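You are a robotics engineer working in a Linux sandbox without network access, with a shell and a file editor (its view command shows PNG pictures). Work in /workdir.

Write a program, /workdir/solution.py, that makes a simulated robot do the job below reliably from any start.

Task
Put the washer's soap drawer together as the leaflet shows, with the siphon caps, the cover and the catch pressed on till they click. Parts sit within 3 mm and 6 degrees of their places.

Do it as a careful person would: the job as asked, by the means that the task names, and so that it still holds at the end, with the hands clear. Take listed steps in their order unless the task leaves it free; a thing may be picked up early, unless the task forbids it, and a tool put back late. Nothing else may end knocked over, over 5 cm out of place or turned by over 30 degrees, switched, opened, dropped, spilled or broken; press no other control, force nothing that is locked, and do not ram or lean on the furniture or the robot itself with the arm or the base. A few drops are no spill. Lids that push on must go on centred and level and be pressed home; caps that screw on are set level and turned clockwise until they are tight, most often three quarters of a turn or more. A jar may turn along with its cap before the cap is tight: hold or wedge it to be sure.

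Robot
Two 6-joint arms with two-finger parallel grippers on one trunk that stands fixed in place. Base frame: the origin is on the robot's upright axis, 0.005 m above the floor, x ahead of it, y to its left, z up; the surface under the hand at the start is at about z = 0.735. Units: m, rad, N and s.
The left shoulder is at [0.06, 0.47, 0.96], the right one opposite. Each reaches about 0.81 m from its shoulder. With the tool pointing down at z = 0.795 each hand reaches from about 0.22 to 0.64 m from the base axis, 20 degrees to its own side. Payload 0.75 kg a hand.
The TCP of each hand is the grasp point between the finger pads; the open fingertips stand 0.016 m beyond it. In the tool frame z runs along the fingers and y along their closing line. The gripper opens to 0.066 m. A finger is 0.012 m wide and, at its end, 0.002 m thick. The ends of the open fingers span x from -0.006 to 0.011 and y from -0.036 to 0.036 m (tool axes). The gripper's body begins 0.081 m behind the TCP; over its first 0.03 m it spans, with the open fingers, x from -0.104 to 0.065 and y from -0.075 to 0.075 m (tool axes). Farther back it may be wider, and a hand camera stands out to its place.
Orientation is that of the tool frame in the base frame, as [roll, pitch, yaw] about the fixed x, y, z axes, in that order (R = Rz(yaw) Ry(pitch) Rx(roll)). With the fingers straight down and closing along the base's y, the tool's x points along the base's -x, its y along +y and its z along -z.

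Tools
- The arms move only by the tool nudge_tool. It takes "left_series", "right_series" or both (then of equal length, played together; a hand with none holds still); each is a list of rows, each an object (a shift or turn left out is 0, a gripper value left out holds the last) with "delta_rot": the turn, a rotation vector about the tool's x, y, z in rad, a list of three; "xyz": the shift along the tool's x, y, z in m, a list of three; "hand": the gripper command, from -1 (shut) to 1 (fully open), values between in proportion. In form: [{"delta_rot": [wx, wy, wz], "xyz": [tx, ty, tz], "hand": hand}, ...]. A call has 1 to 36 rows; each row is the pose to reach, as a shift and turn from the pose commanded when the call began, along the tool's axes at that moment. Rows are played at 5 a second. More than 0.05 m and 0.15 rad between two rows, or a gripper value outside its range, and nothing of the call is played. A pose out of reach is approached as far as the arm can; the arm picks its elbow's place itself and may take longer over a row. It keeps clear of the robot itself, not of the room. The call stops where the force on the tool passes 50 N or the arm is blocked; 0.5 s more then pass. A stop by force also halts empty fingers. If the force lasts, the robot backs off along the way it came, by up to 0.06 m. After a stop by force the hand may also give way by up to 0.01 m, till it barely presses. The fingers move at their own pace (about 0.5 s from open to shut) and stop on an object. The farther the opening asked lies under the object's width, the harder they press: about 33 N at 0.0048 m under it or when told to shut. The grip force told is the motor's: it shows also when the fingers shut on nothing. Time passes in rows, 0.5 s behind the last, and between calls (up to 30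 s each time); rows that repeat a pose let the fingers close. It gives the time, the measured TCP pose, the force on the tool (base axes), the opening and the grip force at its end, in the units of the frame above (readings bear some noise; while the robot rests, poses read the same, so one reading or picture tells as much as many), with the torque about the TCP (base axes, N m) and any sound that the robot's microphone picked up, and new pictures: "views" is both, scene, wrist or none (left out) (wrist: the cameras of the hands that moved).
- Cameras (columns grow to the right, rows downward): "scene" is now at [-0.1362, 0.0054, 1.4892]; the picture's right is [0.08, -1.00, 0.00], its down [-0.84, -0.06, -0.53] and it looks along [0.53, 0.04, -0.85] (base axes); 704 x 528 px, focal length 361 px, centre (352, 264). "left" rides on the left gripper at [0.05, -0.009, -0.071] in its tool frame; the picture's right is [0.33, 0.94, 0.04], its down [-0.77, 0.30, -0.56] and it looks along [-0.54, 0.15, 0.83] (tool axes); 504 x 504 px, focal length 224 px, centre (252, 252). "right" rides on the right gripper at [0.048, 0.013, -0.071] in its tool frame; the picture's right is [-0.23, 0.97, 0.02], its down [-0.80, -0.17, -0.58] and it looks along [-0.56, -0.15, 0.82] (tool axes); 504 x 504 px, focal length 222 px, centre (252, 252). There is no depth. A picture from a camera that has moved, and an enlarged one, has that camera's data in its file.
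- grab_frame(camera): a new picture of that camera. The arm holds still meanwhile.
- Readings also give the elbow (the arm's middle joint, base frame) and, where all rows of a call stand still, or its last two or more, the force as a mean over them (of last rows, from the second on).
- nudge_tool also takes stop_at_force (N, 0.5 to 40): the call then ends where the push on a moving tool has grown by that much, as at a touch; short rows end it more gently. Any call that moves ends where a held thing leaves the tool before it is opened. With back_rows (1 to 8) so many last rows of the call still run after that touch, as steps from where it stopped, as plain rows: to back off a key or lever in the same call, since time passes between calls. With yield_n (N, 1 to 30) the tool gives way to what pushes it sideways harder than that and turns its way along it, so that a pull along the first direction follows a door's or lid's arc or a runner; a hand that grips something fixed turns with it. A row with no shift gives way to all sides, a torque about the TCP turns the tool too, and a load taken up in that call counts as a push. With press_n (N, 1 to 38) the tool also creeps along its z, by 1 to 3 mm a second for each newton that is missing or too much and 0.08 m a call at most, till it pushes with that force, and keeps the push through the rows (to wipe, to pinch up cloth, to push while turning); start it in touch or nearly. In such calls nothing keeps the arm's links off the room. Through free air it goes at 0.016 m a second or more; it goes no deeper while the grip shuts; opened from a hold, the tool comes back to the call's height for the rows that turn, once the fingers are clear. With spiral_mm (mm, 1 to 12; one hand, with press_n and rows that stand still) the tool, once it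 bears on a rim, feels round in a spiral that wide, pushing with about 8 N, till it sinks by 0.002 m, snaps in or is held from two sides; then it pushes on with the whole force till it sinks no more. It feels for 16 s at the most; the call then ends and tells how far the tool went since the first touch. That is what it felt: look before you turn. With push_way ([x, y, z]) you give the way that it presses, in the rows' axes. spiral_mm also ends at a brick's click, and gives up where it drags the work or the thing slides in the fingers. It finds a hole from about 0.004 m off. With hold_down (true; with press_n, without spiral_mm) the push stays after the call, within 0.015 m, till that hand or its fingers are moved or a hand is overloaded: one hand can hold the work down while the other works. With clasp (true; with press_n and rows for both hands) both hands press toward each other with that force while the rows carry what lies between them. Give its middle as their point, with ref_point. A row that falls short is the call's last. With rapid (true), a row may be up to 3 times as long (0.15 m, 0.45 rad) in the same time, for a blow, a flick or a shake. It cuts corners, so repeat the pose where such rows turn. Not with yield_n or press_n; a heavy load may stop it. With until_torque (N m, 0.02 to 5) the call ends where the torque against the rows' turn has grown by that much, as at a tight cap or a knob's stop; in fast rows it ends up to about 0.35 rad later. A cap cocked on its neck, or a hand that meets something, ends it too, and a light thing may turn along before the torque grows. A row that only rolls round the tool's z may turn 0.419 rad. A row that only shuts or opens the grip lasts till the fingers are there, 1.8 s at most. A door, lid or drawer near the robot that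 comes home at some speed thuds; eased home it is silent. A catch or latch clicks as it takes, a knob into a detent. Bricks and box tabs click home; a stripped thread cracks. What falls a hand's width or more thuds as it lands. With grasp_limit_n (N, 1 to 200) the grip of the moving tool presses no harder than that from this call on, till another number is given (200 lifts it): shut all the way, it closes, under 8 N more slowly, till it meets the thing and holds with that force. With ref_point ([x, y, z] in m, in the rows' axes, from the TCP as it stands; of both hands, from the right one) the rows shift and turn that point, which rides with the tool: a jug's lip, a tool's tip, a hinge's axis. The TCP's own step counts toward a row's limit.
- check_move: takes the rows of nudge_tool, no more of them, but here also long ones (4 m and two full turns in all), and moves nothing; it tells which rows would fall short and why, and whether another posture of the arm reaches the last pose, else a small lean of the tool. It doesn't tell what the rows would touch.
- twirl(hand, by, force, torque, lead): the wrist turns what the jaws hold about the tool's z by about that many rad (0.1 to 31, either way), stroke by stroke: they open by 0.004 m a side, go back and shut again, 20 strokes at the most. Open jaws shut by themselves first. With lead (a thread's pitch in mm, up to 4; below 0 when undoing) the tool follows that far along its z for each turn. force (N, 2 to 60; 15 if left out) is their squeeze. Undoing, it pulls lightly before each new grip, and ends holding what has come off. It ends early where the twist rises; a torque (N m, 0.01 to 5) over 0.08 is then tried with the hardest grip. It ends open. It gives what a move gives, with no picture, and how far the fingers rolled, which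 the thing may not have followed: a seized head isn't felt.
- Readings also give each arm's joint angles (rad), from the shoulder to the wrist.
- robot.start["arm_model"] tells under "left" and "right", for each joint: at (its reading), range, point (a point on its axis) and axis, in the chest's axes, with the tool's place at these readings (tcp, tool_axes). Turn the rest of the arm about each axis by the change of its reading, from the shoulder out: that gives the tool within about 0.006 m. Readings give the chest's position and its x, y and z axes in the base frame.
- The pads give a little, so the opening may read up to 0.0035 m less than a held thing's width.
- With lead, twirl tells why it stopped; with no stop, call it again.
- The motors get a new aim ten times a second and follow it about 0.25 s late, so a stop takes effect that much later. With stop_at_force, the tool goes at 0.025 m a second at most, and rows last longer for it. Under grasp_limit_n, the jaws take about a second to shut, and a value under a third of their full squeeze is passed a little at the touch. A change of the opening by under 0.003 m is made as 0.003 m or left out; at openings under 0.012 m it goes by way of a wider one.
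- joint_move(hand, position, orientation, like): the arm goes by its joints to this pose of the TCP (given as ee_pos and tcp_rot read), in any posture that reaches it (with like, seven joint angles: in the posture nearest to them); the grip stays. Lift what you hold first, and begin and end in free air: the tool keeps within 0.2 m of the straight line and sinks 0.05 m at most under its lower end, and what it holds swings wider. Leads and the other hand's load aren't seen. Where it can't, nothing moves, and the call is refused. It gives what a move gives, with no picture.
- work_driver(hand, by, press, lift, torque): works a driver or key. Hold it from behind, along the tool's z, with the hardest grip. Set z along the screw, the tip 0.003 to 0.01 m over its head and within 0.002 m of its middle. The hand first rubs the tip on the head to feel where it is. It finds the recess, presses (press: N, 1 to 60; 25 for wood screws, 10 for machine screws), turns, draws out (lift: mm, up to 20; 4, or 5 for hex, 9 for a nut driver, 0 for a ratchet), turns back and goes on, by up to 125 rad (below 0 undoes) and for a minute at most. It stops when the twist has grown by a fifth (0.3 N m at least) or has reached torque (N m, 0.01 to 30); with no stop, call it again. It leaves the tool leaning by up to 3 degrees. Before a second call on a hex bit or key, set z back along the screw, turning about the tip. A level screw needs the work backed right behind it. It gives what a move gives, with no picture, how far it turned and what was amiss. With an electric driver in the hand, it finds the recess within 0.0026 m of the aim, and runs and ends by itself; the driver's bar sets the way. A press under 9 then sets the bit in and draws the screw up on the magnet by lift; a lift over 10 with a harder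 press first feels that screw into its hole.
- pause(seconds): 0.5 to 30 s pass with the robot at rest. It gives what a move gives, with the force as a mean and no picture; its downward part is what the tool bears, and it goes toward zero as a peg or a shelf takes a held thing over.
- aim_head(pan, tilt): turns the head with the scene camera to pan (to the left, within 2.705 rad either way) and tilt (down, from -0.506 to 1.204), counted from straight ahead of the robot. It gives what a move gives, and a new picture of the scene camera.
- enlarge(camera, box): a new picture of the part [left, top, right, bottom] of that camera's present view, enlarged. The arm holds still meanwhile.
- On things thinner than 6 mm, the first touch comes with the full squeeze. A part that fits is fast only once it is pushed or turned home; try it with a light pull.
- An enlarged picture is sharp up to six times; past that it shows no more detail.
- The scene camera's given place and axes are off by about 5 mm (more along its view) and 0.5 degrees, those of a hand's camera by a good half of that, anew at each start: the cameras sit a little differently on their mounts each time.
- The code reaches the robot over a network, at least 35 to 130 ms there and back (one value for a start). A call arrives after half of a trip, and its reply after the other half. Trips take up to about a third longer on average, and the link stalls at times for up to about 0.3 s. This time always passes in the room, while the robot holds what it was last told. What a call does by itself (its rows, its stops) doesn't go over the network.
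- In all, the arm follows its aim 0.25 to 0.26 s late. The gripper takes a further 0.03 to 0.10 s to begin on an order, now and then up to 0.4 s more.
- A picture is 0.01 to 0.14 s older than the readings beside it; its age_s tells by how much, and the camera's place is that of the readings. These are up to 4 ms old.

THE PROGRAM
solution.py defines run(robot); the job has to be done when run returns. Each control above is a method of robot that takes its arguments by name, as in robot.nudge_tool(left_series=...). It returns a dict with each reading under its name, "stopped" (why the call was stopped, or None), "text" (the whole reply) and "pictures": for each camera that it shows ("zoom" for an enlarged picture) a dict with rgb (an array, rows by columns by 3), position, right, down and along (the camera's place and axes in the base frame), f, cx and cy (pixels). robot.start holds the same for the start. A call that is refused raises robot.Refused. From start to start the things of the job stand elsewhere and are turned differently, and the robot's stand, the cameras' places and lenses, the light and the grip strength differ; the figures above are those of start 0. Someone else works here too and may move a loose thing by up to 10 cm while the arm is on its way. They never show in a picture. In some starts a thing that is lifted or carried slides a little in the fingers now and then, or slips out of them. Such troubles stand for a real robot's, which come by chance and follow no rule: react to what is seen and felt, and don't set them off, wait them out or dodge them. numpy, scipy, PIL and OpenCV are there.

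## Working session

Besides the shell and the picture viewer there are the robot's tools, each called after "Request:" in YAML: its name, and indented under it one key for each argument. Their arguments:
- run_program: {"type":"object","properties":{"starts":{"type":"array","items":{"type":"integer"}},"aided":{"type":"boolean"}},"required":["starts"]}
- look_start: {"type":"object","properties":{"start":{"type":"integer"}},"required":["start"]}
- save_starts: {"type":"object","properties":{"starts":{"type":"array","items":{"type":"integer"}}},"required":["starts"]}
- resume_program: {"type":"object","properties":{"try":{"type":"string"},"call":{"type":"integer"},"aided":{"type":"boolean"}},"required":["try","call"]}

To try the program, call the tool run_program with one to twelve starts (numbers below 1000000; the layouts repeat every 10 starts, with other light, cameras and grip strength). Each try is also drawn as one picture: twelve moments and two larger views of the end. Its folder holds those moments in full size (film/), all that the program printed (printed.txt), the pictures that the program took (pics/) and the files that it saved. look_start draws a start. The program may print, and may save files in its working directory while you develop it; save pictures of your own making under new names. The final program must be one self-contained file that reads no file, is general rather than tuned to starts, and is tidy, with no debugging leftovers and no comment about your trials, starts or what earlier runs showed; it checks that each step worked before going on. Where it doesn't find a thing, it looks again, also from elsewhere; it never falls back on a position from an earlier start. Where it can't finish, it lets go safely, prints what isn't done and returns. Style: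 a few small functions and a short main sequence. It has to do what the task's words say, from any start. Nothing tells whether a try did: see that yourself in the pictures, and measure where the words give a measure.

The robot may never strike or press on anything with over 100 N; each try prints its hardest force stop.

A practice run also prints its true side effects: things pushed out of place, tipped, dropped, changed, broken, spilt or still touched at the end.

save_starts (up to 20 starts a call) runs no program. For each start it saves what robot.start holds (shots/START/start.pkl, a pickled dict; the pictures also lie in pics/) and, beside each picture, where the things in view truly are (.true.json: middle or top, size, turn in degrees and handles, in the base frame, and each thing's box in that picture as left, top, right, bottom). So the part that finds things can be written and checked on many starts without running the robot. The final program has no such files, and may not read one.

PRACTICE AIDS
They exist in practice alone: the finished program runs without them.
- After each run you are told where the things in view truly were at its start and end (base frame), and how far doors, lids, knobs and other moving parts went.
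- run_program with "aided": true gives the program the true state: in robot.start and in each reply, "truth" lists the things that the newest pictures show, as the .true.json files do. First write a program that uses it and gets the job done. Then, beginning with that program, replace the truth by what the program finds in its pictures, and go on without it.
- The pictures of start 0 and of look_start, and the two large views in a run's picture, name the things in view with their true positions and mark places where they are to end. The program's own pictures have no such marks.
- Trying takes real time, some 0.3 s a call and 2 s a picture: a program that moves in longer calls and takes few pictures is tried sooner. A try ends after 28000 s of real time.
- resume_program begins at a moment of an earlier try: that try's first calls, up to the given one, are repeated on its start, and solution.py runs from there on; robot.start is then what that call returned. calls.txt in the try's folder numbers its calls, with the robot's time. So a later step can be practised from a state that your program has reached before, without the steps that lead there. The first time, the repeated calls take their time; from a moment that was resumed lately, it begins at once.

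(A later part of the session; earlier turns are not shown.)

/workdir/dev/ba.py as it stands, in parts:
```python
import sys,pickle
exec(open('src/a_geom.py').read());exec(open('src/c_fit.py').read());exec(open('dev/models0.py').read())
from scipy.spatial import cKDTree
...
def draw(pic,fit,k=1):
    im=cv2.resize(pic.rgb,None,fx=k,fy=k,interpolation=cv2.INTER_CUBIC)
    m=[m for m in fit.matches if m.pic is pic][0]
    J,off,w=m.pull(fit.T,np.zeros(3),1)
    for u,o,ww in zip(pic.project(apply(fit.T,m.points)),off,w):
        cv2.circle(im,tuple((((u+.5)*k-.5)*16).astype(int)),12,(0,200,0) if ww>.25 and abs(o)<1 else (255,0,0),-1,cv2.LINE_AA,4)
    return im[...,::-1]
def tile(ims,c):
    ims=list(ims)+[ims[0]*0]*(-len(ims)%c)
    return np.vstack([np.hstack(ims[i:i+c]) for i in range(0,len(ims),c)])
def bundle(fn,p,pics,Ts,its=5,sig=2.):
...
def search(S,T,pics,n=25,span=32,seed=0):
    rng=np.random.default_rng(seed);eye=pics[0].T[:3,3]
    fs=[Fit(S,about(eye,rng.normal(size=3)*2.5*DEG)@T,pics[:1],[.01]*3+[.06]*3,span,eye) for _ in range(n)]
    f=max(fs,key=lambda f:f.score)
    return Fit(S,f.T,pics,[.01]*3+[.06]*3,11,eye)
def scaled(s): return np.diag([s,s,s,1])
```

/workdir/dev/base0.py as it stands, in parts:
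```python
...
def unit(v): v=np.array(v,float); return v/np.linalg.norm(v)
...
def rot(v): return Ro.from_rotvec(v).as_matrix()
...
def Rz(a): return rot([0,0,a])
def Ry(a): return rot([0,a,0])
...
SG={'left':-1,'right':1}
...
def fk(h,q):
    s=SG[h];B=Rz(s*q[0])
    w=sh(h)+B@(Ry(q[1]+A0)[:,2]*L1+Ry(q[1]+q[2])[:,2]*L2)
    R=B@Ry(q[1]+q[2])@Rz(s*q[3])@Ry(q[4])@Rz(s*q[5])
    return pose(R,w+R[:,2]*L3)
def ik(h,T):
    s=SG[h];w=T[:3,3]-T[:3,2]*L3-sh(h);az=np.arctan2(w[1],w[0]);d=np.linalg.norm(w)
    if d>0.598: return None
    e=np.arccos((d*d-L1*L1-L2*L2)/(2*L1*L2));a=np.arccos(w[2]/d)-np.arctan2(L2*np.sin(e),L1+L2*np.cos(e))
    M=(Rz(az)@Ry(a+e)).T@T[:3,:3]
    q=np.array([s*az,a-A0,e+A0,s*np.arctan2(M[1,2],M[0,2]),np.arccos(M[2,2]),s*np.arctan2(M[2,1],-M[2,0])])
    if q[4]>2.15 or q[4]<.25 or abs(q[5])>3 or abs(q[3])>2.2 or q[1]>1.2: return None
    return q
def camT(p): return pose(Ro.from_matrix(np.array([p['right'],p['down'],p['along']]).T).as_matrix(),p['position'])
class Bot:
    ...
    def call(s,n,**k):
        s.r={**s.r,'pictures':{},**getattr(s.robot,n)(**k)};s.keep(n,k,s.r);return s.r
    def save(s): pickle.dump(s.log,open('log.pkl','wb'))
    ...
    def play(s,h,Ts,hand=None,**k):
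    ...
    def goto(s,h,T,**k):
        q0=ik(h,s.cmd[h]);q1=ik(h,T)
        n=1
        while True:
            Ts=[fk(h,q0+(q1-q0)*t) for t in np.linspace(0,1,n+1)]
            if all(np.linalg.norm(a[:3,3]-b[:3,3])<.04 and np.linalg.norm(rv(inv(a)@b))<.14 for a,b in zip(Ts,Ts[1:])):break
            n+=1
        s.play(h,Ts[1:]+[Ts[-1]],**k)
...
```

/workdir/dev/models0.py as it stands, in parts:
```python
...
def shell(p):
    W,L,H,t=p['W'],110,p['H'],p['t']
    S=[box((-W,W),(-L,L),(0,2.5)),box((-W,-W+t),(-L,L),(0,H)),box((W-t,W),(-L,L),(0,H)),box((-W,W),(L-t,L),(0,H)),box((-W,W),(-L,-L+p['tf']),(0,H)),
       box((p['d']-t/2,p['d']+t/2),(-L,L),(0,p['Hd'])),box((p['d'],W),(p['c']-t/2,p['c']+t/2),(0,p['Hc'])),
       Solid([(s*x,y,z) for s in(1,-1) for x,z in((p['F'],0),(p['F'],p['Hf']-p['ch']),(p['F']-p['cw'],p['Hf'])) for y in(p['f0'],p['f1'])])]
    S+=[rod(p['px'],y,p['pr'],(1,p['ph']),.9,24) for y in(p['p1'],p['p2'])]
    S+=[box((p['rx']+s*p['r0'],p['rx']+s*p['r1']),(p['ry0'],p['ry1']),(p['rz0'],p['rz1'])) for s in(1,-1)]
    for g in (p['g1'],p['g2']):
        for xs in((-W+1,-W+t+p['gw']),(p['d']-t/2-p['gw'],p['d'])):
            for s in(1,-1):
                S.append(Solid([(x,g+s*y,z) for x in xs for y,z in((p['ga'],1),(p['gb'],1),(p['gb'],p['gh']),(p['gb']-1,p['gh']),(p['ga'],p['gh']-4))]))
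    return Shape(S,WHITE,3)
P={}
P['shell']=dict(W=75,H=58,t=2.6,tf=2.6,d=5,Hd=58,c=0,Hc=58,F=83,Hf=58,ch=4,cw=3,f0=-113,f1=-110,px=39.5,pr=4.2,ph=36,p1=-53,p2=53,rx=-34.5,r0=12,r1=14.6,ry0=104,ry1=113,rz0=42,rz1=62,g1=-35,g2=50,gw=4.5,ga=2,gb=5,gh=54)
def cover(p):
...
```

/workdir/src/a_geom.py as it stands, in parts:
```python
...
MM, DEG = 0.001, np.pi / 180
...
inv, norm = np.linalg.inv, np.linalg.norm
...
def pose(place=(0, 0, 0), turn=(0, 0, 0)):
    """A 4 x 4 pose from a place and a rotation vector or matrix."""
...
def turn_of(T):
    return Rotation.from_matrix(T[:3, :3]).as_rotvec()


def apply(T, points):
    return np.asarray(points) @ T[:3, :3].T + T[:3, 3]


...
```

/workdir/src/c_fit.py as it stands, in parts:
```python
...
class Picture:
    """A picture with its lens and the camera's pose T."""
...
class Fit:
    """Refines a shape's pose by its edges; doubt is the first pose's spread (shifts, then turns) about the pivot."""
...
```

```bash
cd /workdir; python3 - <<'E'
s=open('dev/models0.py').read()
s=s.replace("W,L,H,t=p['W'],110,p['H'],p['t']","W,L,H,t=p['W'],110,p['H'],p['t'];p={**p,'f0':-113}")
s=s.replace("H=58,t=2.6,tf=2.6,d=5,Hd=58,c=0,Hc=58,F=83,Hf=58,ch=4,cw=3,f0=-113,","H=60,t=2.9,tf=2.9,d=5,Hd=60,c=0,Hc=60,F=83,Hf=60,ch=5,cw=3,").replace("ph=36","ph=39").replace("g1=-35,g2=50,gw=4.5,ga=2,gb=5,gh=54","g1=-35,g2=50,gw=5,ga=2,gb=5,gh=54").replace("ry0=104","ry0=103")
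open('dev/models0.py','w').write(s)
E
cat > /tmp/m.py <<'E'
exec(open('dev/ba.py').read())
import time
for run in ['006_start4','006_start9','006_start25']:
    log=pickle.load(open(f'runs/{run}/log.pkl','rb'))
    t=[t for t in log[0]['truth'] if 'shell' in t['name']][0];sc=t['size'][1]/.223
    T0=pose(t['centre'],Z*t['yaw']*DEG)@scaled(sc)@pose([0,.0015,-.031])
    V=[(l.split()[1],int(l.split()[2])) for l in open(f'runs/{run}/out.txt') if l[0]=='V']
    pics=[]
    for h,i in V:
        pc=[Picture(log[i]['pictures'][h])]
        while log[i+1]['call']=='enlarge': i+=1;pc.append(Picture(log[i]['pictures']['zoom']))
        pics.append(pc)
    S=shell(P['shell'])
    fs=[search(S,T0,pc,10) for pc in pics];print(run,sc,np.array([f.score for f in fs]))
    p,fs=bundle(shell,P['shell'],pics,[f.T for f in fs])
    for (h,i),f,pc in zip(V,fs,pics):
        E=T0@inv(f.T);tcp=log[i][h+'_ee_pos']
        print(h,(apply(E,tcp)-tcp)*1000,turn_of(E)/DEG,np.delete(log[i][h+'_joint angles'],2))
    cv2.imwrite(f'/tmp/{run}.png',tile([draw(q,f) for pc,f in zip(pics,fs) for q in pc[1:5]][:12],4))
    S=shell(p);T=None
    out=[]
    for l in open(f'runs/{run}/out.txt'):
        if l[0]=='S':
            i=int(l.split()[1]);pc=[Picture(log[i]['pictures']['right'])]
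            f=search(S,T0,pc,10) if T is None else Fit(S,T,pc,[.01]*3+[.05]*3,8)
            T=f.T;E=T0@inv(f.T);tcp=log[i]['right_ee_pos']
            out.append(' '.join((l.strip()[5:]+str((apply(E,tcp)-tcp)*1000)+str(turn_of(E)/DEG)+'%.2f'%f.score).split()))
    open(f'/tmp/{run}.txt','w').write('\n'.join(out))
E
python3 /tmp/m.py; awk 'NR%2==0' /tmp/006_start9.txt
```

```text
006_start4 1.0179372197309418 [0.44 0.55 0.55 0.43 0.55 0.55 0.42 0.52 0.64 0.54 0.61 0.5  0.54 0.67]
[0.57 0.61 0.59 0.58 0.55 0.54 0.64 0.58 0.66 0.63 0.73 0.6  0.58 0.69]
W=75.89(0.0), H=61.73(0.3), t=3.02(0.0), tf=0.01(0.0), d=5.10(0.0), Hd=61.69(0.3), c=-1.29(0.0), Hc=61.51(0.3), F=84.25(0.0), Hf=61.34(0.3), ch=4.96(0.2), cw=2.83(0.1), f1=-110.56(0.0), px=39.73(0.0), pr=4.48(0.0), ph=40.83(0.3), p1=-53.98(0.0), p2=51.37(0.0), rx=-34.65(0.0), r0=12.04(0.0), r1=14.89(0.0), ry0=102.97(0.0), ry1=112.99(0.0), rz0=41.82(0.3), rz1=63.76(0.3), g1=-35.10(0.0), g2=51.20(0.0), gw=5.09(0.0), ga=1.79(0.0), gb=5.11(0.0), gh=57.31(0.3)
right [-1.11 -2.2   1.3 ] [-1.12  0.67  2.63] [0.87 0.9  0.59 0.21 1.61 1.39]
right [-0.56 -5.51 -1.66] [-2.17  0.86  1.9 ] [ 1.09  0.75  1.01 -0.24  1.29  1.15]
right [ 0.16 -7.2  -1.39] [-2.03  1.23  2.2 ] [ 0.94  0.59  1.3  -0.05  1.02  0.18]
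right [ 0.08 -8.26  0.71] [-1.22  0.81  2.43] [ 0.86  0.94  0.56  0.05  1.57 -0.7 ]
right [ 0.61 -6.16 -1.41] [-1.35  0.06  2.29] [ 0.84  0.95  0.57  0.12  1.46 -2.  ]
right [ 1.42 -2.27  0.07] [-1.52  1.42  2.38] [1.   0.63 0.84 0.05 1.52 1.49]
left [-1.85  4.06  4.88] [ 0.43  0.41 -2.37] [0.87 0.92 0.5  0.   1.72 0.87]
left [-2.38  3.66  4.43] [ 1.24  0.34 -2.27] [ 1.05  0.61  1.26 -0.24  1.17  1.12]
left [0.94 3.48 3.96] [ 1.09  0.35 -2.51] [ 0.87  0.47  1.49  0.    0.93 -0.  ]
left [1.54 1.97 5.13] [ 0.73  0.06 -2.47] [ 0.81  0.71  0.99  0.06  1.38 -0.78]
left [ 0.55 -0.98  5.33] [ 0.86 -0.32 -2.41] [ 0.79  0.72  1.01  0.13  1.25 -2.08]
left [-1.45 -1.25  5.31] [ 0.46 -0.13 -2.4 ] [ 0.8   0.93  0.52  0.15  1.59 -2.82]
left [-3.47  0.88  4.02] [ 1.1   0.92 -2.08] [ 1.13  0.8   0.96 -0.35  1.36  2.45]
left [0.15 3.02 5.36] [ 0.55  0.96 -2.44] [ 0.97  0.67  0.76 -0.    1.74  0.97]
006_start9 1.040358744394619 [0.48 0.61 0.68 0.6  0.64 0.51 0.57 0.72 0.51 0.68 0.64 0.51 0.75 0.65]
[0.59 0.68 0.7  0.7  0.68 0.64 0.71 0.74 0.58 0.66 0.67 0.65 0.79 0.66]
W=75.70(0.0), H=61.25(0.3), t=2.98(0.0), tf=0.08(0.0), d=4.98(0.0), Hd=61.26(0.3), c=-1.25(0.0), Hc=60.84(0.3), F=84.15(0.0), Hf=60.42(0.3), ch=4.96(0.2), cw=2.78(0.1), f1=-110.34(0.0), px=39.77(0.0), pr=4.45(0.0), ph=40.17(0.3), p1=-53.84(0.0), p2=51.41(0.0), rx=-34.67(0.0), r0=11.99(0.0), r1=14.83(0.0), ry0=103.01(0.0), ry1=112.92(0.0), rz0=41.39(0.3), rz1=63.32(0.3), g1=-34.83(0.0), g2=50.93(0.0), gw=4.96(0.0), ga=1.65(0.0), gb=4.81(0.0), gh=56.35(0.3)
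right [-9.36  2.08  7.36] [ 2.16  0.66 -3.13] [0.76 0.83 0.7  0.12 1.74 0.77]
right [-11.75   1.7    4.38] [ 3.5   1.38 -3.57] [ 0.97  0.5   1.45 -0.25  1.07  1.07]
right [-10.84   5.51   3.46] [ 3.42  1.15 -2.91] [ 1.02  0.84  0.8  -0.25  1.58  1.9 ]
right [-0.61  4.54  8.18] [ 3.    0.8  -3.43] [ 0.72  0.82  0.78  0.16  1.49 -2.92]
right [-6.5  -0.97  6.96] [ 2.5   1.31 -3.85] [ 0.79  0.4   1.61 -0.    0.89  0.  ]
right [-3.99 -1.9   6.88] [ 2.52  0.41 -3.55] [ 0.73  0.64  1.13  0.07  1.32 -0.86]
right [-1.47 -0.05  6.97] [ 2.24  0.34 -3.27] [ 0.72  0.85  0.74  0.09  1.56 -1.64]
right [-9.1   0.58  6.82] [ 3.11  1.46 -2.94] [0.89 0.54 0.97 0.   1.64 0.89]
left [-3.59 -2.67 -7.69] [ 1.15 -0.45  1.03] [0.97 0.74 0.91 0.07 1.11 2.48]
left [ 5.44  0.73 -0.62] [ 0.18 -0.91  1.23] [ 1.18  0.93  0.64 -0.57  1.35  1.25]
left [ 2.82 -1.63 -6.79] [ 1.1  -0.68  0.99] [ 0.97  0.78  0.96 -0.03  1.17  0.1 ]
left [ 0.27 -5.79 -5.96] [ 1.17 -0.72  1.38] [ 0.92  0.91  0.62  0.1   1.33 -1.17]
left [-3.57 -6.27 -7.56] [ 1.33 -0.1   0.94] [ 0.83  0.93  0.65  0.24  1.26 -2.55]
left [-0.33 -0.52 -7.27] [ 1.03 -0.25  1.47] [1.04 0.69 0.77 0.01 1.35 2.04]
006_start25 0.9327354260089685 [0.5  0.53 0.58 0.51 0.36 0.46 0.57 0.42 0.59 0.5  0.55]
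[0.58 0.59 0.6  0.58 0.48 0.53 0.57 0.5  0.61 0.63 0.54]
W=76.02(0.0), H=60.54(0.4), t=2.72(0.0), tf=0.07(0.1), d=5.22(0.0), Hd=60.39(0.4), c=-1.44(0.0), Hc=60.40(0.4), F=84.41(0.0), Hf=60.65(0.4), ch=5.27(0.2), cw=3.06(0.1), f1=-110.02(0.1), px=39.62(0.0), pr=4.39(0.0), ph=39.88(0.4), p1=-54.16(0.0), p2=51.35(0.0), rx=-34.85(0.0), r0=12.13(0.0), r1=14.96(0.0), ry0=103.23(0.0), ry1=113.28(0.0), rz0=40.28(0.5), rz1=62.24(0.4), g1=-34.98(0.0), g2=50.78(0.0), gw=5.04(0.0), ga=1.66(0.0), gb=4.43(0.0), gh=55.63(0.4)
right [-2.08  0.08  8.45] [ 0.93  1.88 -0.33] [0.65 0.84 0.71 0.2  1.6  1.16]
right [-4.78 -1.8   3.42] [ 0.7   1.91 -1.25] [ 0.86  0.62  1.27 -0.23  1.12  0.94]
right [-1.43 -1.02  3.1 ] [ 0.47  1.56 -1.11] [ 0.97  0.81  0.92 -0.36  1.33  2.38]
right [-3.63 -4.81  4.08] [ 1.03  2.67 -1.01] [ 0.69  0.54  1.41  0.02  0.95 -0.1 ]
right [-2.89 -5.69  6.2 ] [ 0.86  2.12 -0.51] [ 0.64  0.89  0.69  0.06  1.52 -0.93]
right [ 1.39 -7.96  3.01] [ 1.84  1.98 -0.24] [ 0.63  0.89  0.7   0.14  1.4  -2.23]
right [-6.19 -2.42  3.64] [ 1.07  1.71 -0.27] [ 0.79  0.74  0.65 -0.01  1.77  0.79]
left [-2.58 -1.32  5.25] [-0.19  0.17  1.91] [ 1.    0.94  0.67 -0.16  1.23  1.5 ]
left [-4.05  0.23  3.48] [-0.13  0.66  1.8 ] [0.87 0.88 0.8  0.   1.05 0.  ]
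left [-2.92  5.33  2.26] [-0.6   0.69  1.7 ] [ 0.87  0.81  0.99 -0.01  0.82 -2.18]
left [-3.7   0.19  1.03] [-0.05 -0.35  1.86] [ 1.02  0.7   0.85 -0.1   1.15  2.54]
0 [3. 0. 0.] [3.3 1.4 2.1] [ 0.04 -0.12 -0.3 0. 0.15 0.04] [-3.7, -2.9, 0.4][-10.65 2.45 5.76][ 2.84 1.22 -3.73]0.71
0 [6. 0. 0.] [3.9 0.3 1. ] [ 0.2 -0.3 0.21 0. 0.05 0.2 ] [-5.3, -6.3, -0.1][-10.93 2.25 5.64][ 2.8 1.21 -3.76]0.69
0 [9. 0. 0.] [7.2 0.5 1.4] [ 0.19 -0.14 0.04 0. 0.29 0.19] [-5.5, -5.1, -0.1][-10.81 2.46 5.41][ 2.75 1.19 -3.76]0.71
0 [12. 0. 0.] [10.4 0.7 1.3] [ 0.17 -0.21 0.11 0. 0.07 0.17] [-4.8, -5.7, -0.3][-10.39 2.48 5.79][ 2.75 1.19 -3.78]0.70
0 [9. 0. 0.] [10.4 0.6 1.2] [-0.1 0.15 -0.53 0. 0.35 -0.1 ] [0.4, 0.2, 0.7][-10.39 2.58 5.8 ][ 2.75 1.19 -3.78]0.71
0 [6. 0. 0.] [ 8.6 -0.7 -1.3] [-0.26 0.51 -0.65 0. 0.45 -0.2 ] [3.8, 4.4, -0.5][-10.45 2.48 5.44][ 2.73 1.17 -3.76]0.70
0 [3. 0. 0.] [ 4.9 -0.8 -4.6] [-0.25 0.86 -0.58 0. 0.32 -0.13] [3.7, 5.6, 0.3][-10.71 2.76 5.8 ][ 2.72 1.15 -3.81]0.70
0 [0. 0. 0.] [ 1.9 -1.4 -7.4] [-0.23 1.21 -0.62 0. 0.42 -0.23] [5.3, 6.7, -0.9][-10.88 2.5 5.6 ][ 2.7 1.14 -3.8 ]0.70
0 [-3. 0. 0.] [-0.9 -1. -9.2] [-0.28 1.55 -0.83 0. 0.45 -0.28] [5.8, 7.3, -1.7][-10.91 2.48 5.75][ 2.74 1.16 -3.83]0.70
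0 [-6. 0. 0.] [-5.1 -1. -9.7] [-0.16 1.37 -0.51 0. 0.3 -0.11] [4.4, 6.1, -2.2][-11.04 2.47 5.74][ 2.71 1.16 -3.85]0.71
0 [-9. 0. 0.] [-7.6 -1.2 -9.1] [-0.16 1.42 -0.69 0. 0.38 -0.16] [5.8, 7.8, -1.3][-11.09 2.69 5.71][ 2.7 1.16 -3.83]0.72
0 [-12. 0. 0.] [-10. -1.5 -8.7] [-0.27 1.47 -0.76 -0.11 0.52 -0.16] [6.0, 7.5, -2.2][-11.02 2.73 5.45][ 2.68 1.18 -3.86]0.72
0 [-9. 0. 0.] [-10.1 -1.5 -8.6] [ 0.01 1.13 -0.18 -0.11 0.27 0.13] [1.7, 2.0, -2.8][-11.21 2.63 5.39][ 2.67 1.17 -3.87]0.73
0 [-6. 0. 0.] [-9.1 -0.9 -7.8] [ 0.24 0.8 0.29 -0.11 0.02 0.24] [-1.4, -2.1, -3.2][-11. 2.57 5.64][ 2.69 1.18 -3.82]0.72
0 [-3. 0. 0.] [-5.2 -0.5 -4.7] [ 0.17 0.46 0.2 -0.11 -0.07 0.17] [-2.5, -2.5, -0.8][-10.95 2.29 5.74][ 2.8 1.19 -3.82]0.70
0 [0. 0. 0.] [-3.1 -0.5 -2.9] [ 0.28 0.12 0.41 -0.11 0.01 0.17] [-2.8, -4.0, -0.8][-10.92 2.4 5.72][ 2.74 1.19 -3.79]0.71
1 [0. 3. 0.] [-0.6 2.6 1.9] [ 0.07 -0.22 0.11 0. 0.13 -0.05] [-4.9, -5.5, 0.1][-10.94 1.9 5.71][ 2.95 1.26 -3.76]0.69
1 [0. 6. 0.] [0.6 4.8 0.4] [-0.14 -0.1 0.12 0. 0.12 -0.03] [-4.3, -6.9, -0.4][-10.9 2.3 5.88][ 2.79 1.25 -3.81]0.71
1 [0. 9. 0.] [0.3 7.8 0.7] [-0.06 -0.16 0.14 0. 0.05 -0.06] [-4.3, -6.7, -0.6][-11.05 2.86 5.86][ 2.68 1.28 -3.79]0.71
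1 [ 0. 12. 0.] [ 0.3 10.4 0.5] [-0.04 -0.23 0.34 0. -0.14 -0.04] [-5.1, -7.2, -1.2][-10.92 2.68 5.84][ 2.7 1.28 -3.77]0.71
1 [0. 9. 0.] [ 0.2 10.4 0.5] [ 0.17 0.24 -0.49 0. 0.22 0.17] [0.6, 0.2, 2.3][-10.92 2.69 5.84][ 2.69 1.28 -3.77]0.71
1 [0. 6. 0.] [-1.1 7.2 -3.2] [ 0.26 0.7 -0.51 -0.11 0.41 0.15] [3.2, 5.4, -0.1][-10.79 2.73 5.86][ 2.61 1.24 -3.81]0.69
1 [0. 3. 0.] [-1.8 4.5 -6.9] [ 0.24 1.04 -0.63 -0.11 0.47 0.24] [5.2, 7.0, -1.1][-11.01 2.65 5.85][ 2.71 1.21 -3.81]0.69
1 [0. 0. 0.] [-1.8 1. -8.8] [ 0.28 1.32 -0.51 -0.11 0.3 0.17] [5.7, 8.3, -0.8][-10.84 2.34 5.78][ 2.79 1.18 -3.84]0.69
1 [ 0. -3. 0.] [-1.1 -1.6 -8.9] [ 0.21 1.48 -0.78 -0.11 0.41 0.09] [5.3, 7.6, -2.0][-10.87 2.58 5.65][ 2.7 1.14 -3.83]0.70
1 [ 0. -6. 0.] [-0.6 -5. -9. ] [ 0.2 1.52 -0.87 -0.11 0.46 0.08] [5.2, 7.6, -1.6][-10.74 2.66 5.45][ 2.68 1.15 -3.83]0.70
1 [ 0. -9. 0.] [-0.7 -7.1 -7.9] [ 0.24 1.56 -1.12 -0.11 0.67 0.24] [5.8, 7.7, -0.6][-10.57 2.85 5.42][ 2.56 1.1 -3.85]0.70
1 [ 0. -12. 0.] [ -0.3 -11.3 -9. ] [ 0.12 1.48 -0.67 -0.11 0.42 0.12] [5.5, 7.8, -1.8][-10.87 2.94 5.65][ 2.43 1.07 -3.84]0.67
1 [ 0. -9. 0.] [ -0.4 -11.4 -8.8] [-0.1 1.04 0.08 -0.11 0.21 -0.1 ] [-0.5, -1.6, -2.8][-10.92 2.97 5.61][ 2.45 1.07 -3.85]0.67
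1 [ 0. -6. 0.] [ 0.9 -9.5 -6. ] [-0.32 0.61 0.22 -0.11 0.06 -0.32] [-1.5, -3.2, -3.1][-10.6 2.96 5.69][ 2.45 1.08 -3.84]0.65
1 [ 0. -3. 0.] [ 0.5 -6.2 -3.3] [-0.19 0.16 0.42 -0.11 -0.05 -0.19] [-3.6, -4.7, -1.4][-10.48 2.9 5.6 ][ 2.61 1.14 -3.83]0.70
1 [0. 0. 0.] [ 0.9 -1.3 1.2] [-0.12 -0.17 0.12 -0.11 0.07 -0.12] [-5.5, -6.1, 1.2][-10.83 2.29 5.71][ 2.74 1.2 -3.77]0.70
2 [0. 0. 3.] [ 0.6 -1.5 1.9] [-0.12 0.05 0.23 -0.11 0.03 -0.12] [-3.4, -4.6, -0.6][-10.58 2.66 5.62][ 2.76 1.18 -3.77]0.70
2 [0. 0. 6.] [-0.4 -2.6 2.1] [-0.12 0.27 0.35 -0.11 -0.02 -0.12] [-2.9, -4.2, -1.3][-10.86 2.47 5.79][ 2.71 1.17 -3.78]0.71
2 [0. 0. 9.] [-0.3 -1.9 4.4] [-0.12 0.48 0.07 0. 0.16 -0.12] [-3.4, -3.1, -2.1][-10.69 2.59 5.78][ 2.68 1.17 -3.8 ]0.72
2 [ 0. 0. 12.] [-0.4 -2.1 5. ] [-0.12 0.69 0.26 0. -0.01 -0.12] [-0.3, -1.1, -2.9][-10.85 2.45 5.71][ 2.71 1.18 -3.77]0.71
2 [0. 0. 9.] [-0.4 -2.1 5.1] [-0.12 0.48 0.02 0. 0.44 -0.12] [-1.2, -0.4, -1.8][-10.85 2.46 5.7 ][ 2.71 1.17 -3.77]0.71
2 [0. 0. 6.] [ 0.4 -0.9 5. ] [-0.12 0.27 -0.22 -0.11 0.49 -0.12] [0.4, 0.7, 0.3][-10.57 2.48 5.61][ 2.73 1.2 -3.72]0.71
2 [0. 0. 3.] [1.5 0.2 5.1] [-0.12 0.05 -0.46 -0.11 0.43 -0.12] [1.7, 2.2, 1.5][-10.91 2.46 5.69][ 2.78 1.22 -3.75]0.72
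2 [0. 0. 0.] [1.6 0.7 3.7] [-0.12 -0.17 -0.4 -0.11 0.3 -0.01] [1.0, 2.4, 1.7][-10.82 2.27 5.77][ 2.83 1.22 -3.72]0.70
2 [ 0. 0. -3.] [2.1 1. 1.6] [-0.12 -0.22 -0.5 -0.11 0.34 -0.01] [1.3, 2.1, 2.4][-10.81 2.45 5.62][ 2.82 1.25 -3.75]0.71
2 [ 0. 0. -6.] [ 1.9 0.9 -0.9] [-0.12 -0.34 -0.43 -0.11 0.39 -0.01] [0.1, 0.7, 2.4][-10.85 2.37 5.82][ 2.8 1.23 -3.78]0.70
2 [ 0. 0. -9.] [ 2.3 1.2 -3.5] [-0.12 -0.28 -0.63 -0.11 0.54 -0.01] [1.0, 1.3, 2.4][-10.81 2.42 5.73][ 2.83 1.22 -3.79]0.69
2 [ 0. 0. -12.] [ 2.5 1.1 -6.2] [-0.12 -0.29 -0.66 -0.11 0.46 -0.01] [0.1, 0.3, 2.5][-11.07 2.45 5.5 ][ 2.8 1.22 -3.79]0.70
2 [ 0. 0. -9.] [ 2.1 1. -6.6] [-0.12 -0.05 -0.46 -0.11 0.02 -0.01] [1.6, 1.5, 2.2][-10.59 2.34 5.4 ][ 2.82 1.21 -3.82]0.69
2 [ 0. 0. -6.] [ 1. -0.3 -6.7] [-0.12 0.18 -0.25 -0.11 0.1 -0.01] [-0.3, -1.1, -0.7][-11.06 2.53 5.54][ 2.74 1.21 -3.83]0.71
2 [ 0. 0. -3.] [ 0.1 -1.4 -6.5] [-0.12 0.41 -0.04 -0.11 0.12 -0.12] [-1.5, -2.4, -1.8][-10.96 2.58 5.55][ 2.71 1.18 -3.81]0.70
2 [0. 0. 0.] [-0.4 -2.5 -6.5] [-0.12 0.63 0.18 -0.11 0.01 -0.12] [-0.6, -0.2, -2.0][-10.82 2.59 5.75][ 2.68 1.14 -3.83]0.70
```

View /tmp/006_start4.png

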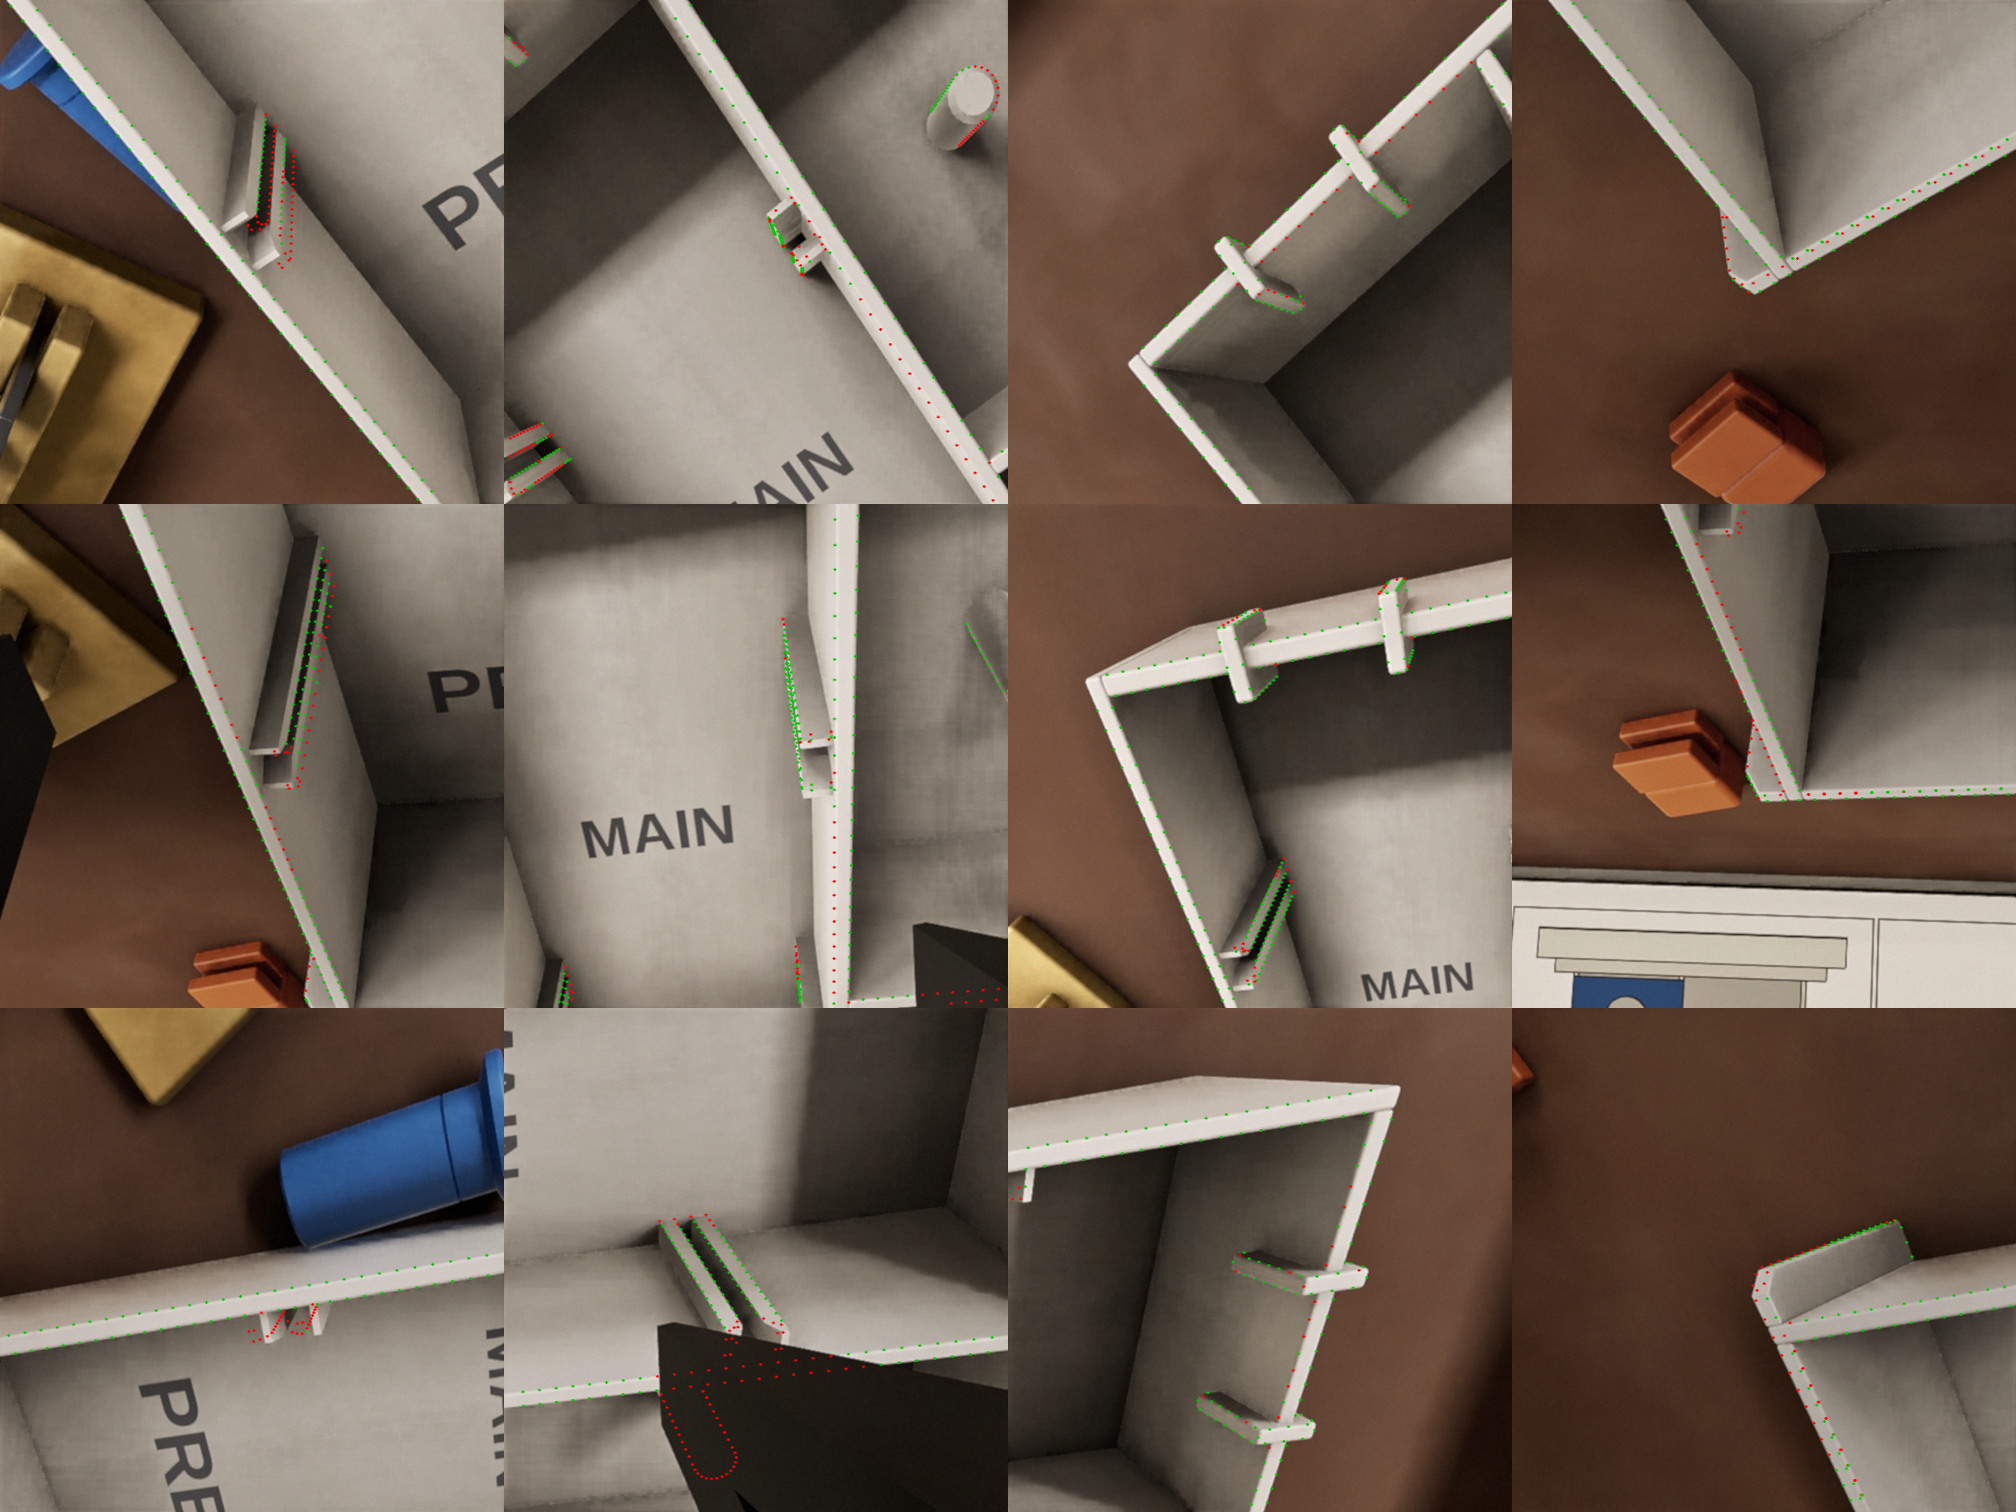

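```bash
cd /workdir; python3 - <<'E'
s=open('dev/models0.py').read()
s=s.replace("p={**p,'f0':-113}","p={**p,'f0':-110,'f1':-110+t,'tf':t,'Hd':H,'Hf':H}").replace("H=60,t=2.9,tf=2.9,d=5,Hd=60,c=0,Hc=60,F=83,Hf=60,ch=5,cw=3,f1=-110,","H=60,t=3,d=5,c=0,Hc=60,F=83,ch=5,cw=3,").replace("g1=-35,g2=50,gw=5,ga=2,gb=5,gh=54","g1=-30,g2=52,gw=5,ga=1.7,gb=4.7,gh=56").replace("pr=4.2,ph=39,p1=-53,p2=53","pr=4.4,ph=40,p1=-52,p2=52").replace("(1,p['ph']),.9,24","(1,p['ph']),1.8,24")
open('dev/models0.py','w').write(s)
E
cat > /tmp/m.py <<'E'
exec(open('dev/ba.py').read())
sys.path.insert(0,'dev');import base0 as B
D=[]
for run in ['006_start4','006_start9','006_start25']:
    log=pickle.load(open(f'runs/{run}/log.pkl','rb'))
    t=[t for t in log[0]['truth'] if 'shell' in t['name']][0];sc=t['size'][1]/.223
    T0=pose(t['centre'],Z*t['yaw']*DEG)@scaled(sc)@pose([0,-.0015,-.031])
    V=[(l.split()[1],int(l.split()[2])) for l in open(f'runs/{run}/out.txt') if l[0]=='V']
    pics=[]
    for h,i in V:
        pc=[Picture(log[i]['pictures'][h])]
        while log[i+1]['call']=='enlarge': i+=1;pc.append(Picture(log[i]['pictures']['zoom']))
        pics.append(pc)
    S=shell(P['shell'])
    fs=[search(S,T0,pc,10) for pc in pics]
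    p,fs=bundle(shell,P['shell'],pics,[f.T for f in fs])
    obs=[]
    for (h,i),f,pc in zip(V,fs,pics):
        Tt=pose(log[i][h+'_ee_pos'],Rotation.from_euler('xyz',log[i][h+'_tcp_rot']).as_matrix())
        obs.append((h,np.delete(log[i][h+'_joint angles'],2),Tt,inv(Tt)@pc[0].T,inv(f.T)@pc[0].T))
    D.append((T0,obs))
pickle.dump(D,open('dev/kin.pkl','wb'))
E
python3 /tmp/m.py
cat > /tmp/k.py <<'E'
exec(open('dev/ba.py').read())
sys.path.insert(0,'dev');import base0 as B
for T0,obs in pickle.load(open('dev/kin.pkl','rb')):
    def res(x,show=False):
        r=[]
        for h,q,Tt,C,M in obs:
            y=x[:12] if h=='left' else x[12:24]
            pred=B.fk(h,q+y[:6]*DEG)@inv(B.fk(h,q))@Tt@C@pose(y[6:9]*MM,y[9:12]*DEG)
            true=T0@pose(x[24:27]*MM,Z*x[27]*DEG)@scaled(1+x[28]/100)@M@scaled(1/(1+x[28]/100))
            e=np.r_[((true@inv(C))[:3,3]-(pred@inv(C))[:3,3])/MM,turn_of(true@inv(pred))/DEG]
            if show:print(h,e)
            r+=list(e*[1,1,1,4,4,4])
        return np.r_[r,x/np.array(([3]*6+[3]*3+[.4]*3)*2+[.5]*3+[.3,.2])]
    x=least_squares(res,np.zeros(29)).x;print(x[:12],x[12:24],x[24:],sep='\n');r=res(x)[:-29].reshape(-1,6);print('rms',r.std(0)/[1,1,1,4,4,4])
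E
python3 /tmp/k.py
cat dev/base0.py - > solution.py <<'E'
import functools;print=functools.partial(print,file=open('out.txt','w'),flush=True)
def run(robot):
    b=Bot(robot);rng=np.random.default_rng(0)
    park=np.array([-.1,-.2,1.8,0,1.5,0])
    b.goto('left',fk('left',park))
    h='right'
    p=robot.start['pictures']['scene']
    if abs(p['f']-361.3)<.1:
        P=np.array([.3,-.1,1.05]);v=unit(P-p['position']);z=unit(np.array([-.3,1,-.3])-v*(v@[-.3,1,-.3]))
        for k,(a,hand) in enumerate(((0,1),(0,-1),(90,-1),(180,-1),(180,0),(-90,1))):
            R=np.array([v,np.cross(z,v),z]).T@Rz(np.radians(a))
            T=pose(R,P)
            if ik(h,T) is None: print('no',a);continue
            b.goto(h,T,views='none');b.play(h,[T]*4,hand,views='none')
            for c,rad in((-.1,.13),(-.03,.06),(-.25,.25)):
                d=inv(camT(p))@np.r_[P+z*c,1];u=np.array([p['cx'],p['cy']])+p['f']*d[:2]/d[2];k=rad*p['f']/d[2]
                b.call('enlarge',camera='scene',box=[int(u[0]-k*1.33),int(max(0,u[1]-k)),int(min(704,u[0]+k*1.33)),int(u[1]+k)])
                print('G',len(b.log)-1,a,hand,b.r['right_gripper_width'])
        T=pose(Rz(1.57)@Ry(2.6),[.5,.03,.88]);b.goto(h,T,views='none')
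        for hand in (-1,-.8,-.6,-.4,-.2,0,.2,.4,.6,.8,1):
            b.play(h,[T]*3,hand,views='wrist');print('H',len(b.log)-1,hand,b.r['right_gripper_width'],b.r['right_grasp_force'])
        print(robot.check_move(right_series=[{'xyz':[0,0,-.01]},{'xyz':[0,0,.5]}])['text'])
    for h in('right','left'):
        home=pose(Ry(np.pi),[.36,-.15*SG[h],.93])
        for k in range(9):
            while True:
                T=pose(rot(rng.normal(size=3)*[.3,.3,0])@Rz(rng.uniform(-3,3))@Ry(np.pi),[rng.uniform(.3,.6),-SG[h]*rng.uniform(-.05,.35),.91])
                if k in(0,8):T=home
                q=ik(h,T)
                if q is not None and q[2]>.6 and abs(q[5])<2.7 and .5<q[4]<2:break
            b.goto(h,T,views='none')
            d=rng.choice([-1,1],6)
            for s in (1,-1,1):
                for st in (2.5,.3,.1,.1):
                    q2=q+s*d*np.radians(st);b.play(h,[fk(h,q+(q2-q)*t) for t in ((.33,.67,1,1) if st>1 else (1,1))],views='none');q=q2
                    b.log[-1]['qc']=(h,q,s*d,st)
        b.goto(h,fk(h,park),views='none')
    b.save()
E
```

```text
[0.6527 0.6465 0.6364 0.663  0.6262 0.5654 0.7034 0.6002 0.7245 0.7442 0.7857 0.6446 0.6803 0.6965]
W=74.95(0.0), H=59.75(0.3), t=2.98(0.0), d=5.04(0.0), c=0.09(0.0), Hc=59.63(0.3), F=83.10(0.0), ch=5.08(0.2), cw=3.04(0.1), px=39.22(0.0), pr=4.43(0.0), ph=39.89(0.3), p1=-51.87(0.0), p2=52.06(0.0), rx=-34.21(0.0), r0=11.89(0.0), r1=14.71(0.0), ry0=103.05(0.0), ry1=112.95(0.0), rz0=40.12(0.3), rz1=61.74(0.3), g1=-29.99(0.0), g2=51.92(0.0), gw=5.06(0.0), ga=1.85(0.0), gb=5.05(0.0), gh=57.92(0.3)
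[0.6256 0.7537 0.7946 0.7769 0.7571 0.738  0.7118 0.7428 0.6212 0.7878 0.7503 0.771  0.8287 0.7034]
W=74.86(0.0), H=59.67(0.3), t=2.95(0.0), d=4.95(0.0), c=0.00(0.0), Hc=59.46(0.3), F=83.04(0.0), ch=4.99(0.1), cw=3.02(0.1), px=39.25(0.0), pr=4.40(0.0), ph=39.90(0.3), p1=-51.92(0.0), p2=52.03(0.0), rx=-34.25(0.0), r0=11.84(0.0), r1=14.65(0.0), ry0=103.09(0.0), ry1=112.85(0.0), rz0=40.09(0.3), rz1=61.75(0.3), g1=-30.02(0.0), g2=51.90(0.0), gw=5.02(0.0), ga=1.89(0.0), gb=5.00(0.0), gh=57.82(0.3)
[0.6436 0.6515 0.6239 0.5953 0.528  0.4874 0.431  0.5348 0.6206 0.7215 0.5013]
W=74.96(0.0), H=60.54(0.5), t=2.68(0.0), d=5.07(0.0), c=0.09(0.0), Hc=60.31(0.5), F=83.26(0.0), ch=5.32(0.2), cw=3.05(0.1), px=39.11(0.0), pr=4.37(0.0), ph=40.71(0.5), p1=-51.94(0.0), p2=52.13(0.0), rx=-34.38(0.0), r0=11.96(0.0), r1=14.74(0.0), ry0=103.33(0.0), ry1=113.15(0.0), rz0=40.57(0.5), rz1=62.32(0.5), g1=-30.00(0.0), g2=52.12(0.0), gw=5.27(0.0), ga=1.86(0.0), gb=5.04(0.0), gh=58.55(0.5)
[-0.0294  0.3787 -0.5356 -0.0853  0.7033 -2.5249  2.3997  1.0517 -0.3112  0.1207  0.0284  0.0238]
[-0.4889  1.1966 -1.3087  0.0301  1.8519 -2.7116 -0.2237 -1.7749 -1.4355 -0.0104 -0.0292 -0.0721]
[-0.305   0.6073 -0.2593 -0.0751  0.0394]
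rms [0.302  0.7551 0.6198 0.1462 0.1306 0.0484]
[ 0.4145  0.8536 -1.0644 -1.5997  0.6524  1.6127  2.334  -2.9584  7.5675 -0.1243  0.1047  0.009 ]
[-0.3143 -1.5322  1.5609  2.3208 -1.7139  2.6951 -1.4221 -4.2608  0.8021  0.234  -0.0629  0.024 ]
[ 1.1297 -0.6244  0.1553 -0.0127  0.0941]
rms [0.8979 1.0082 0.7052 0.1982 0.1154 0.0702]
[ 0.0378 -0.365   0.5429 -0.297  -0.0999  1.3748 -1.346   0.1744 -1.1313 -0.1769 -0.0692 -0.0629]
[ -0.8244  -1.2537  -0.1315   1.8142   1.5748   0.4379  -1.6104 -10.0003   6.5083  -0.1073   0.5822   0.4776]
[ 1.1444 -0.2876  0.4892 -0.644   0.3215]
rms [3.6978 2.8875 5.1068 1.0799 1.3613 0.2017]
```

Request:
run_program:
  starts: [0,9,25]

```text
start 0: the program crashed; ended at 31 s after 31 calls; force stops 0; side effects: none; picture: runs/007_start0/film.png
truly, at the start (base frame, m): soap drawer shell middle [0.507, 0.119, 0.765], turned 96.0 degrees; liquid gate middle [0.471, -0.077, 0.779], turned 112.0 degrees; powder comb middle [0.505, -0.063, 0.779], turned 121.0 degrees; drawer front middle [0.575, 0.392, 0.774], turned -178.0 degrees; siphon cap middle [0.614, -0.292, 0.746], turned -49.0 degrees; siphon cap middle [0.71, -0.248, 0.746], turned -24.0 degrees; softener cover middle [0.507, 0.27, 0.748], turned -92.0 degrees; drawer catch middle [0.611, -0.035, 0.741], turned 48.0 degrees; slotted board middle [0.511, -0.102, 0.748], turned -68.0 degrees
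truly, at the end (base frame, m): soap drawer shell middle [0.507, 0.119, 0.765], turned 96.0 degrees; liquid gate middle [0.471, -0.077, 0.779], turned 112.0 degrees; powder comb middle [0.505, -0.063, 0.779], turned 121.0 degrees; drawer front middle [0.575, 0.392, 0.774], turned -178.0 degrees; siphon cap middle [0.614, -0.292, 0.746], turned -49.0 degrees; siphon cap middle [0.71, -0.248, 0.746], turned -24.0 degrees; softener cover middle [0.507, 0.27, 0.748], turned -92.0 degrees; drawer catch middle [0.611, -0.035, 0.741], turned 48.0 degrees; slotted board middle [0.511, -0.102, 0.748], turned -68.0 degrees
Traceback (most recent call last):
  File "solution.py", line 94, in run
    T=pose(Rz(1.57)@Ry(2.6),[.5,.03,.88]);b.goto(h,T,views='none')
                                          ~~~~~~^^^^^^^^^^^^^^^^^^
  File "solution.py", line 56, in goto
    Ts=[fk(h,q0+(q1-q0)*t) for t in np.linspace(0,1,n+1)]
                 ~~^~~
TypeError: unsupported operand type(s) for -: 'NoneType' and 'float'

start 9: the program ran to its end; ended at 303 s after 237 calls; force stops 0; side effects: none; picture: runs/007_start9/film.png
truly, at the start (base frame, m): soap drawer shell middle [0.438, -0.07, 0.774], turned 91.0 degrees; liquid gate middle [0.544, -0.312, 0.789], turned 80.0 degrees; powder comb middle [0.605, -0.323, 0.789], turned 80.0 degrees; drawer front middle [0.624, 0.291, 0.784], turned 7.0 degrees; siphon cap middle [0.637, -0.164, 0.753], turned 22.0 degrees; siphon cap middle [0.423, -0.464, 0.753], turned -48.0 degrees; softener cover middle [0.444, 0.092, 0.755], turned -92.0 degrees; slotted board middle [0.567, -0.358, 0.755], turned -100.0 degrees
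truly, at the end (base frame, m): soap drawer shell middle [0.438, -0.07, 0.774], turned 91.0 degrees; liquid gate middle [0.544, -0.312, 0.789], turned 80.0 degrees; powder comb middle [0.605, -0.323, 0.789], turned 80.0 degrees; drawer front middle [0.624, 0.291, 0.784], turned 7.0 degrees; siphon cap middle [0.637, -0.164, 0.753], turned 22.0 degrees; siphon cap middle [0.423, -0.464, 0.753], turned -48.0 degrees; softener cover middle [0.444, 0.092, 0.755], turned -92.0 degrees; slotted board middle [0.567, -0.358, 0.755], turned -100.0 degrees

start 25: the program ran to its end; ended at 314 s after 237 calls; force stops 0; side effects: none; picture: runs/007_start25/film.png
truly, at the start (base frame, m): soap drawer shell middle [0.5, -0.073, 0.772], turned 68.0 degrees; liquid gate middle [0.338, -0.315, 0.786], turned -85.0 degrees; powder comb middle [0.413, -0.303, 0.786], turned 96.0 degrees; drawer front middle [0.528, 0.296, 0.782], turned 83.0 degrees; siphon cap middle [0.594, -0.256, 0.754], turned 12.0 degrees; siphon cap middle [0.587, -0.406, 0.754], turned 117.0 degrees; softener cover middle [0.565, 0.095, 0.756], turned -108.0 degrees; slotted board middle [0.389, -0.343, 0.756], turned -84.0 degrees
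truly, at the end (base frame, m): soap drawer shell middle [0.5, -0.073, 0.772], turned 68.0 degrees; liquid gate middle [0.338, -0.315, 0.786], turned -85.0 degrees; powder comb middle [0.413, -0.303, 0.786], turned 96.0 degrees; drawer front middle [0.528, 0.296, 0.782], turned 83.0 degrees; siphon cap middle [0.594, -0.256, 0.754], turned 12.0 degrees; siphon cap middle [0.587, -0.406, 0.754], turned 117.0 degrees; softener cover middle [0.565, 0.095, 0.756], turned -108.0 degrees; drawer catch middle [0.633, -0.168, 0.75], turned 170.0 degrees; slotted board middle [0.389, -0.343, 0.756], turned -84.0 degrees
```

```bash
cd /workdir; cat runs/007_start0/out.txt | tr '\n' ';'; python3 -c "import matplotlib; print(matplotlib.__version__)"
```

```text
G 4 0 1 0.0661;G 5 0 1 0.0661;G 6 0 1 0.0661;G 9 0 -1 0.0;G 10 0 -1 0.0;G 11 0 -1 0.0;G 14 90 -1 0.0;G 15 90 -1 0.0;G 16 90 -1 0.0;G 19 180 -1 0.0;G 20 180 -1 0.0;G 21 180 -1 0.0;G 24 180 0 0.0329;G 25 180 0 0.0329;G 26 180 0 0.0329;G 29 -90 1 0.0661;G 30 -90 1 0.0661;G 31 -90 1 0.0661;Traceback (most recent call last):
  File "<string>", line 1, in <module>
    import matplotlib; print(matplotlib.__version__)
    ^^^^^^^^^^^^^^^^^
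ModuleNotFoundError: No module named 'matplotlib'
```

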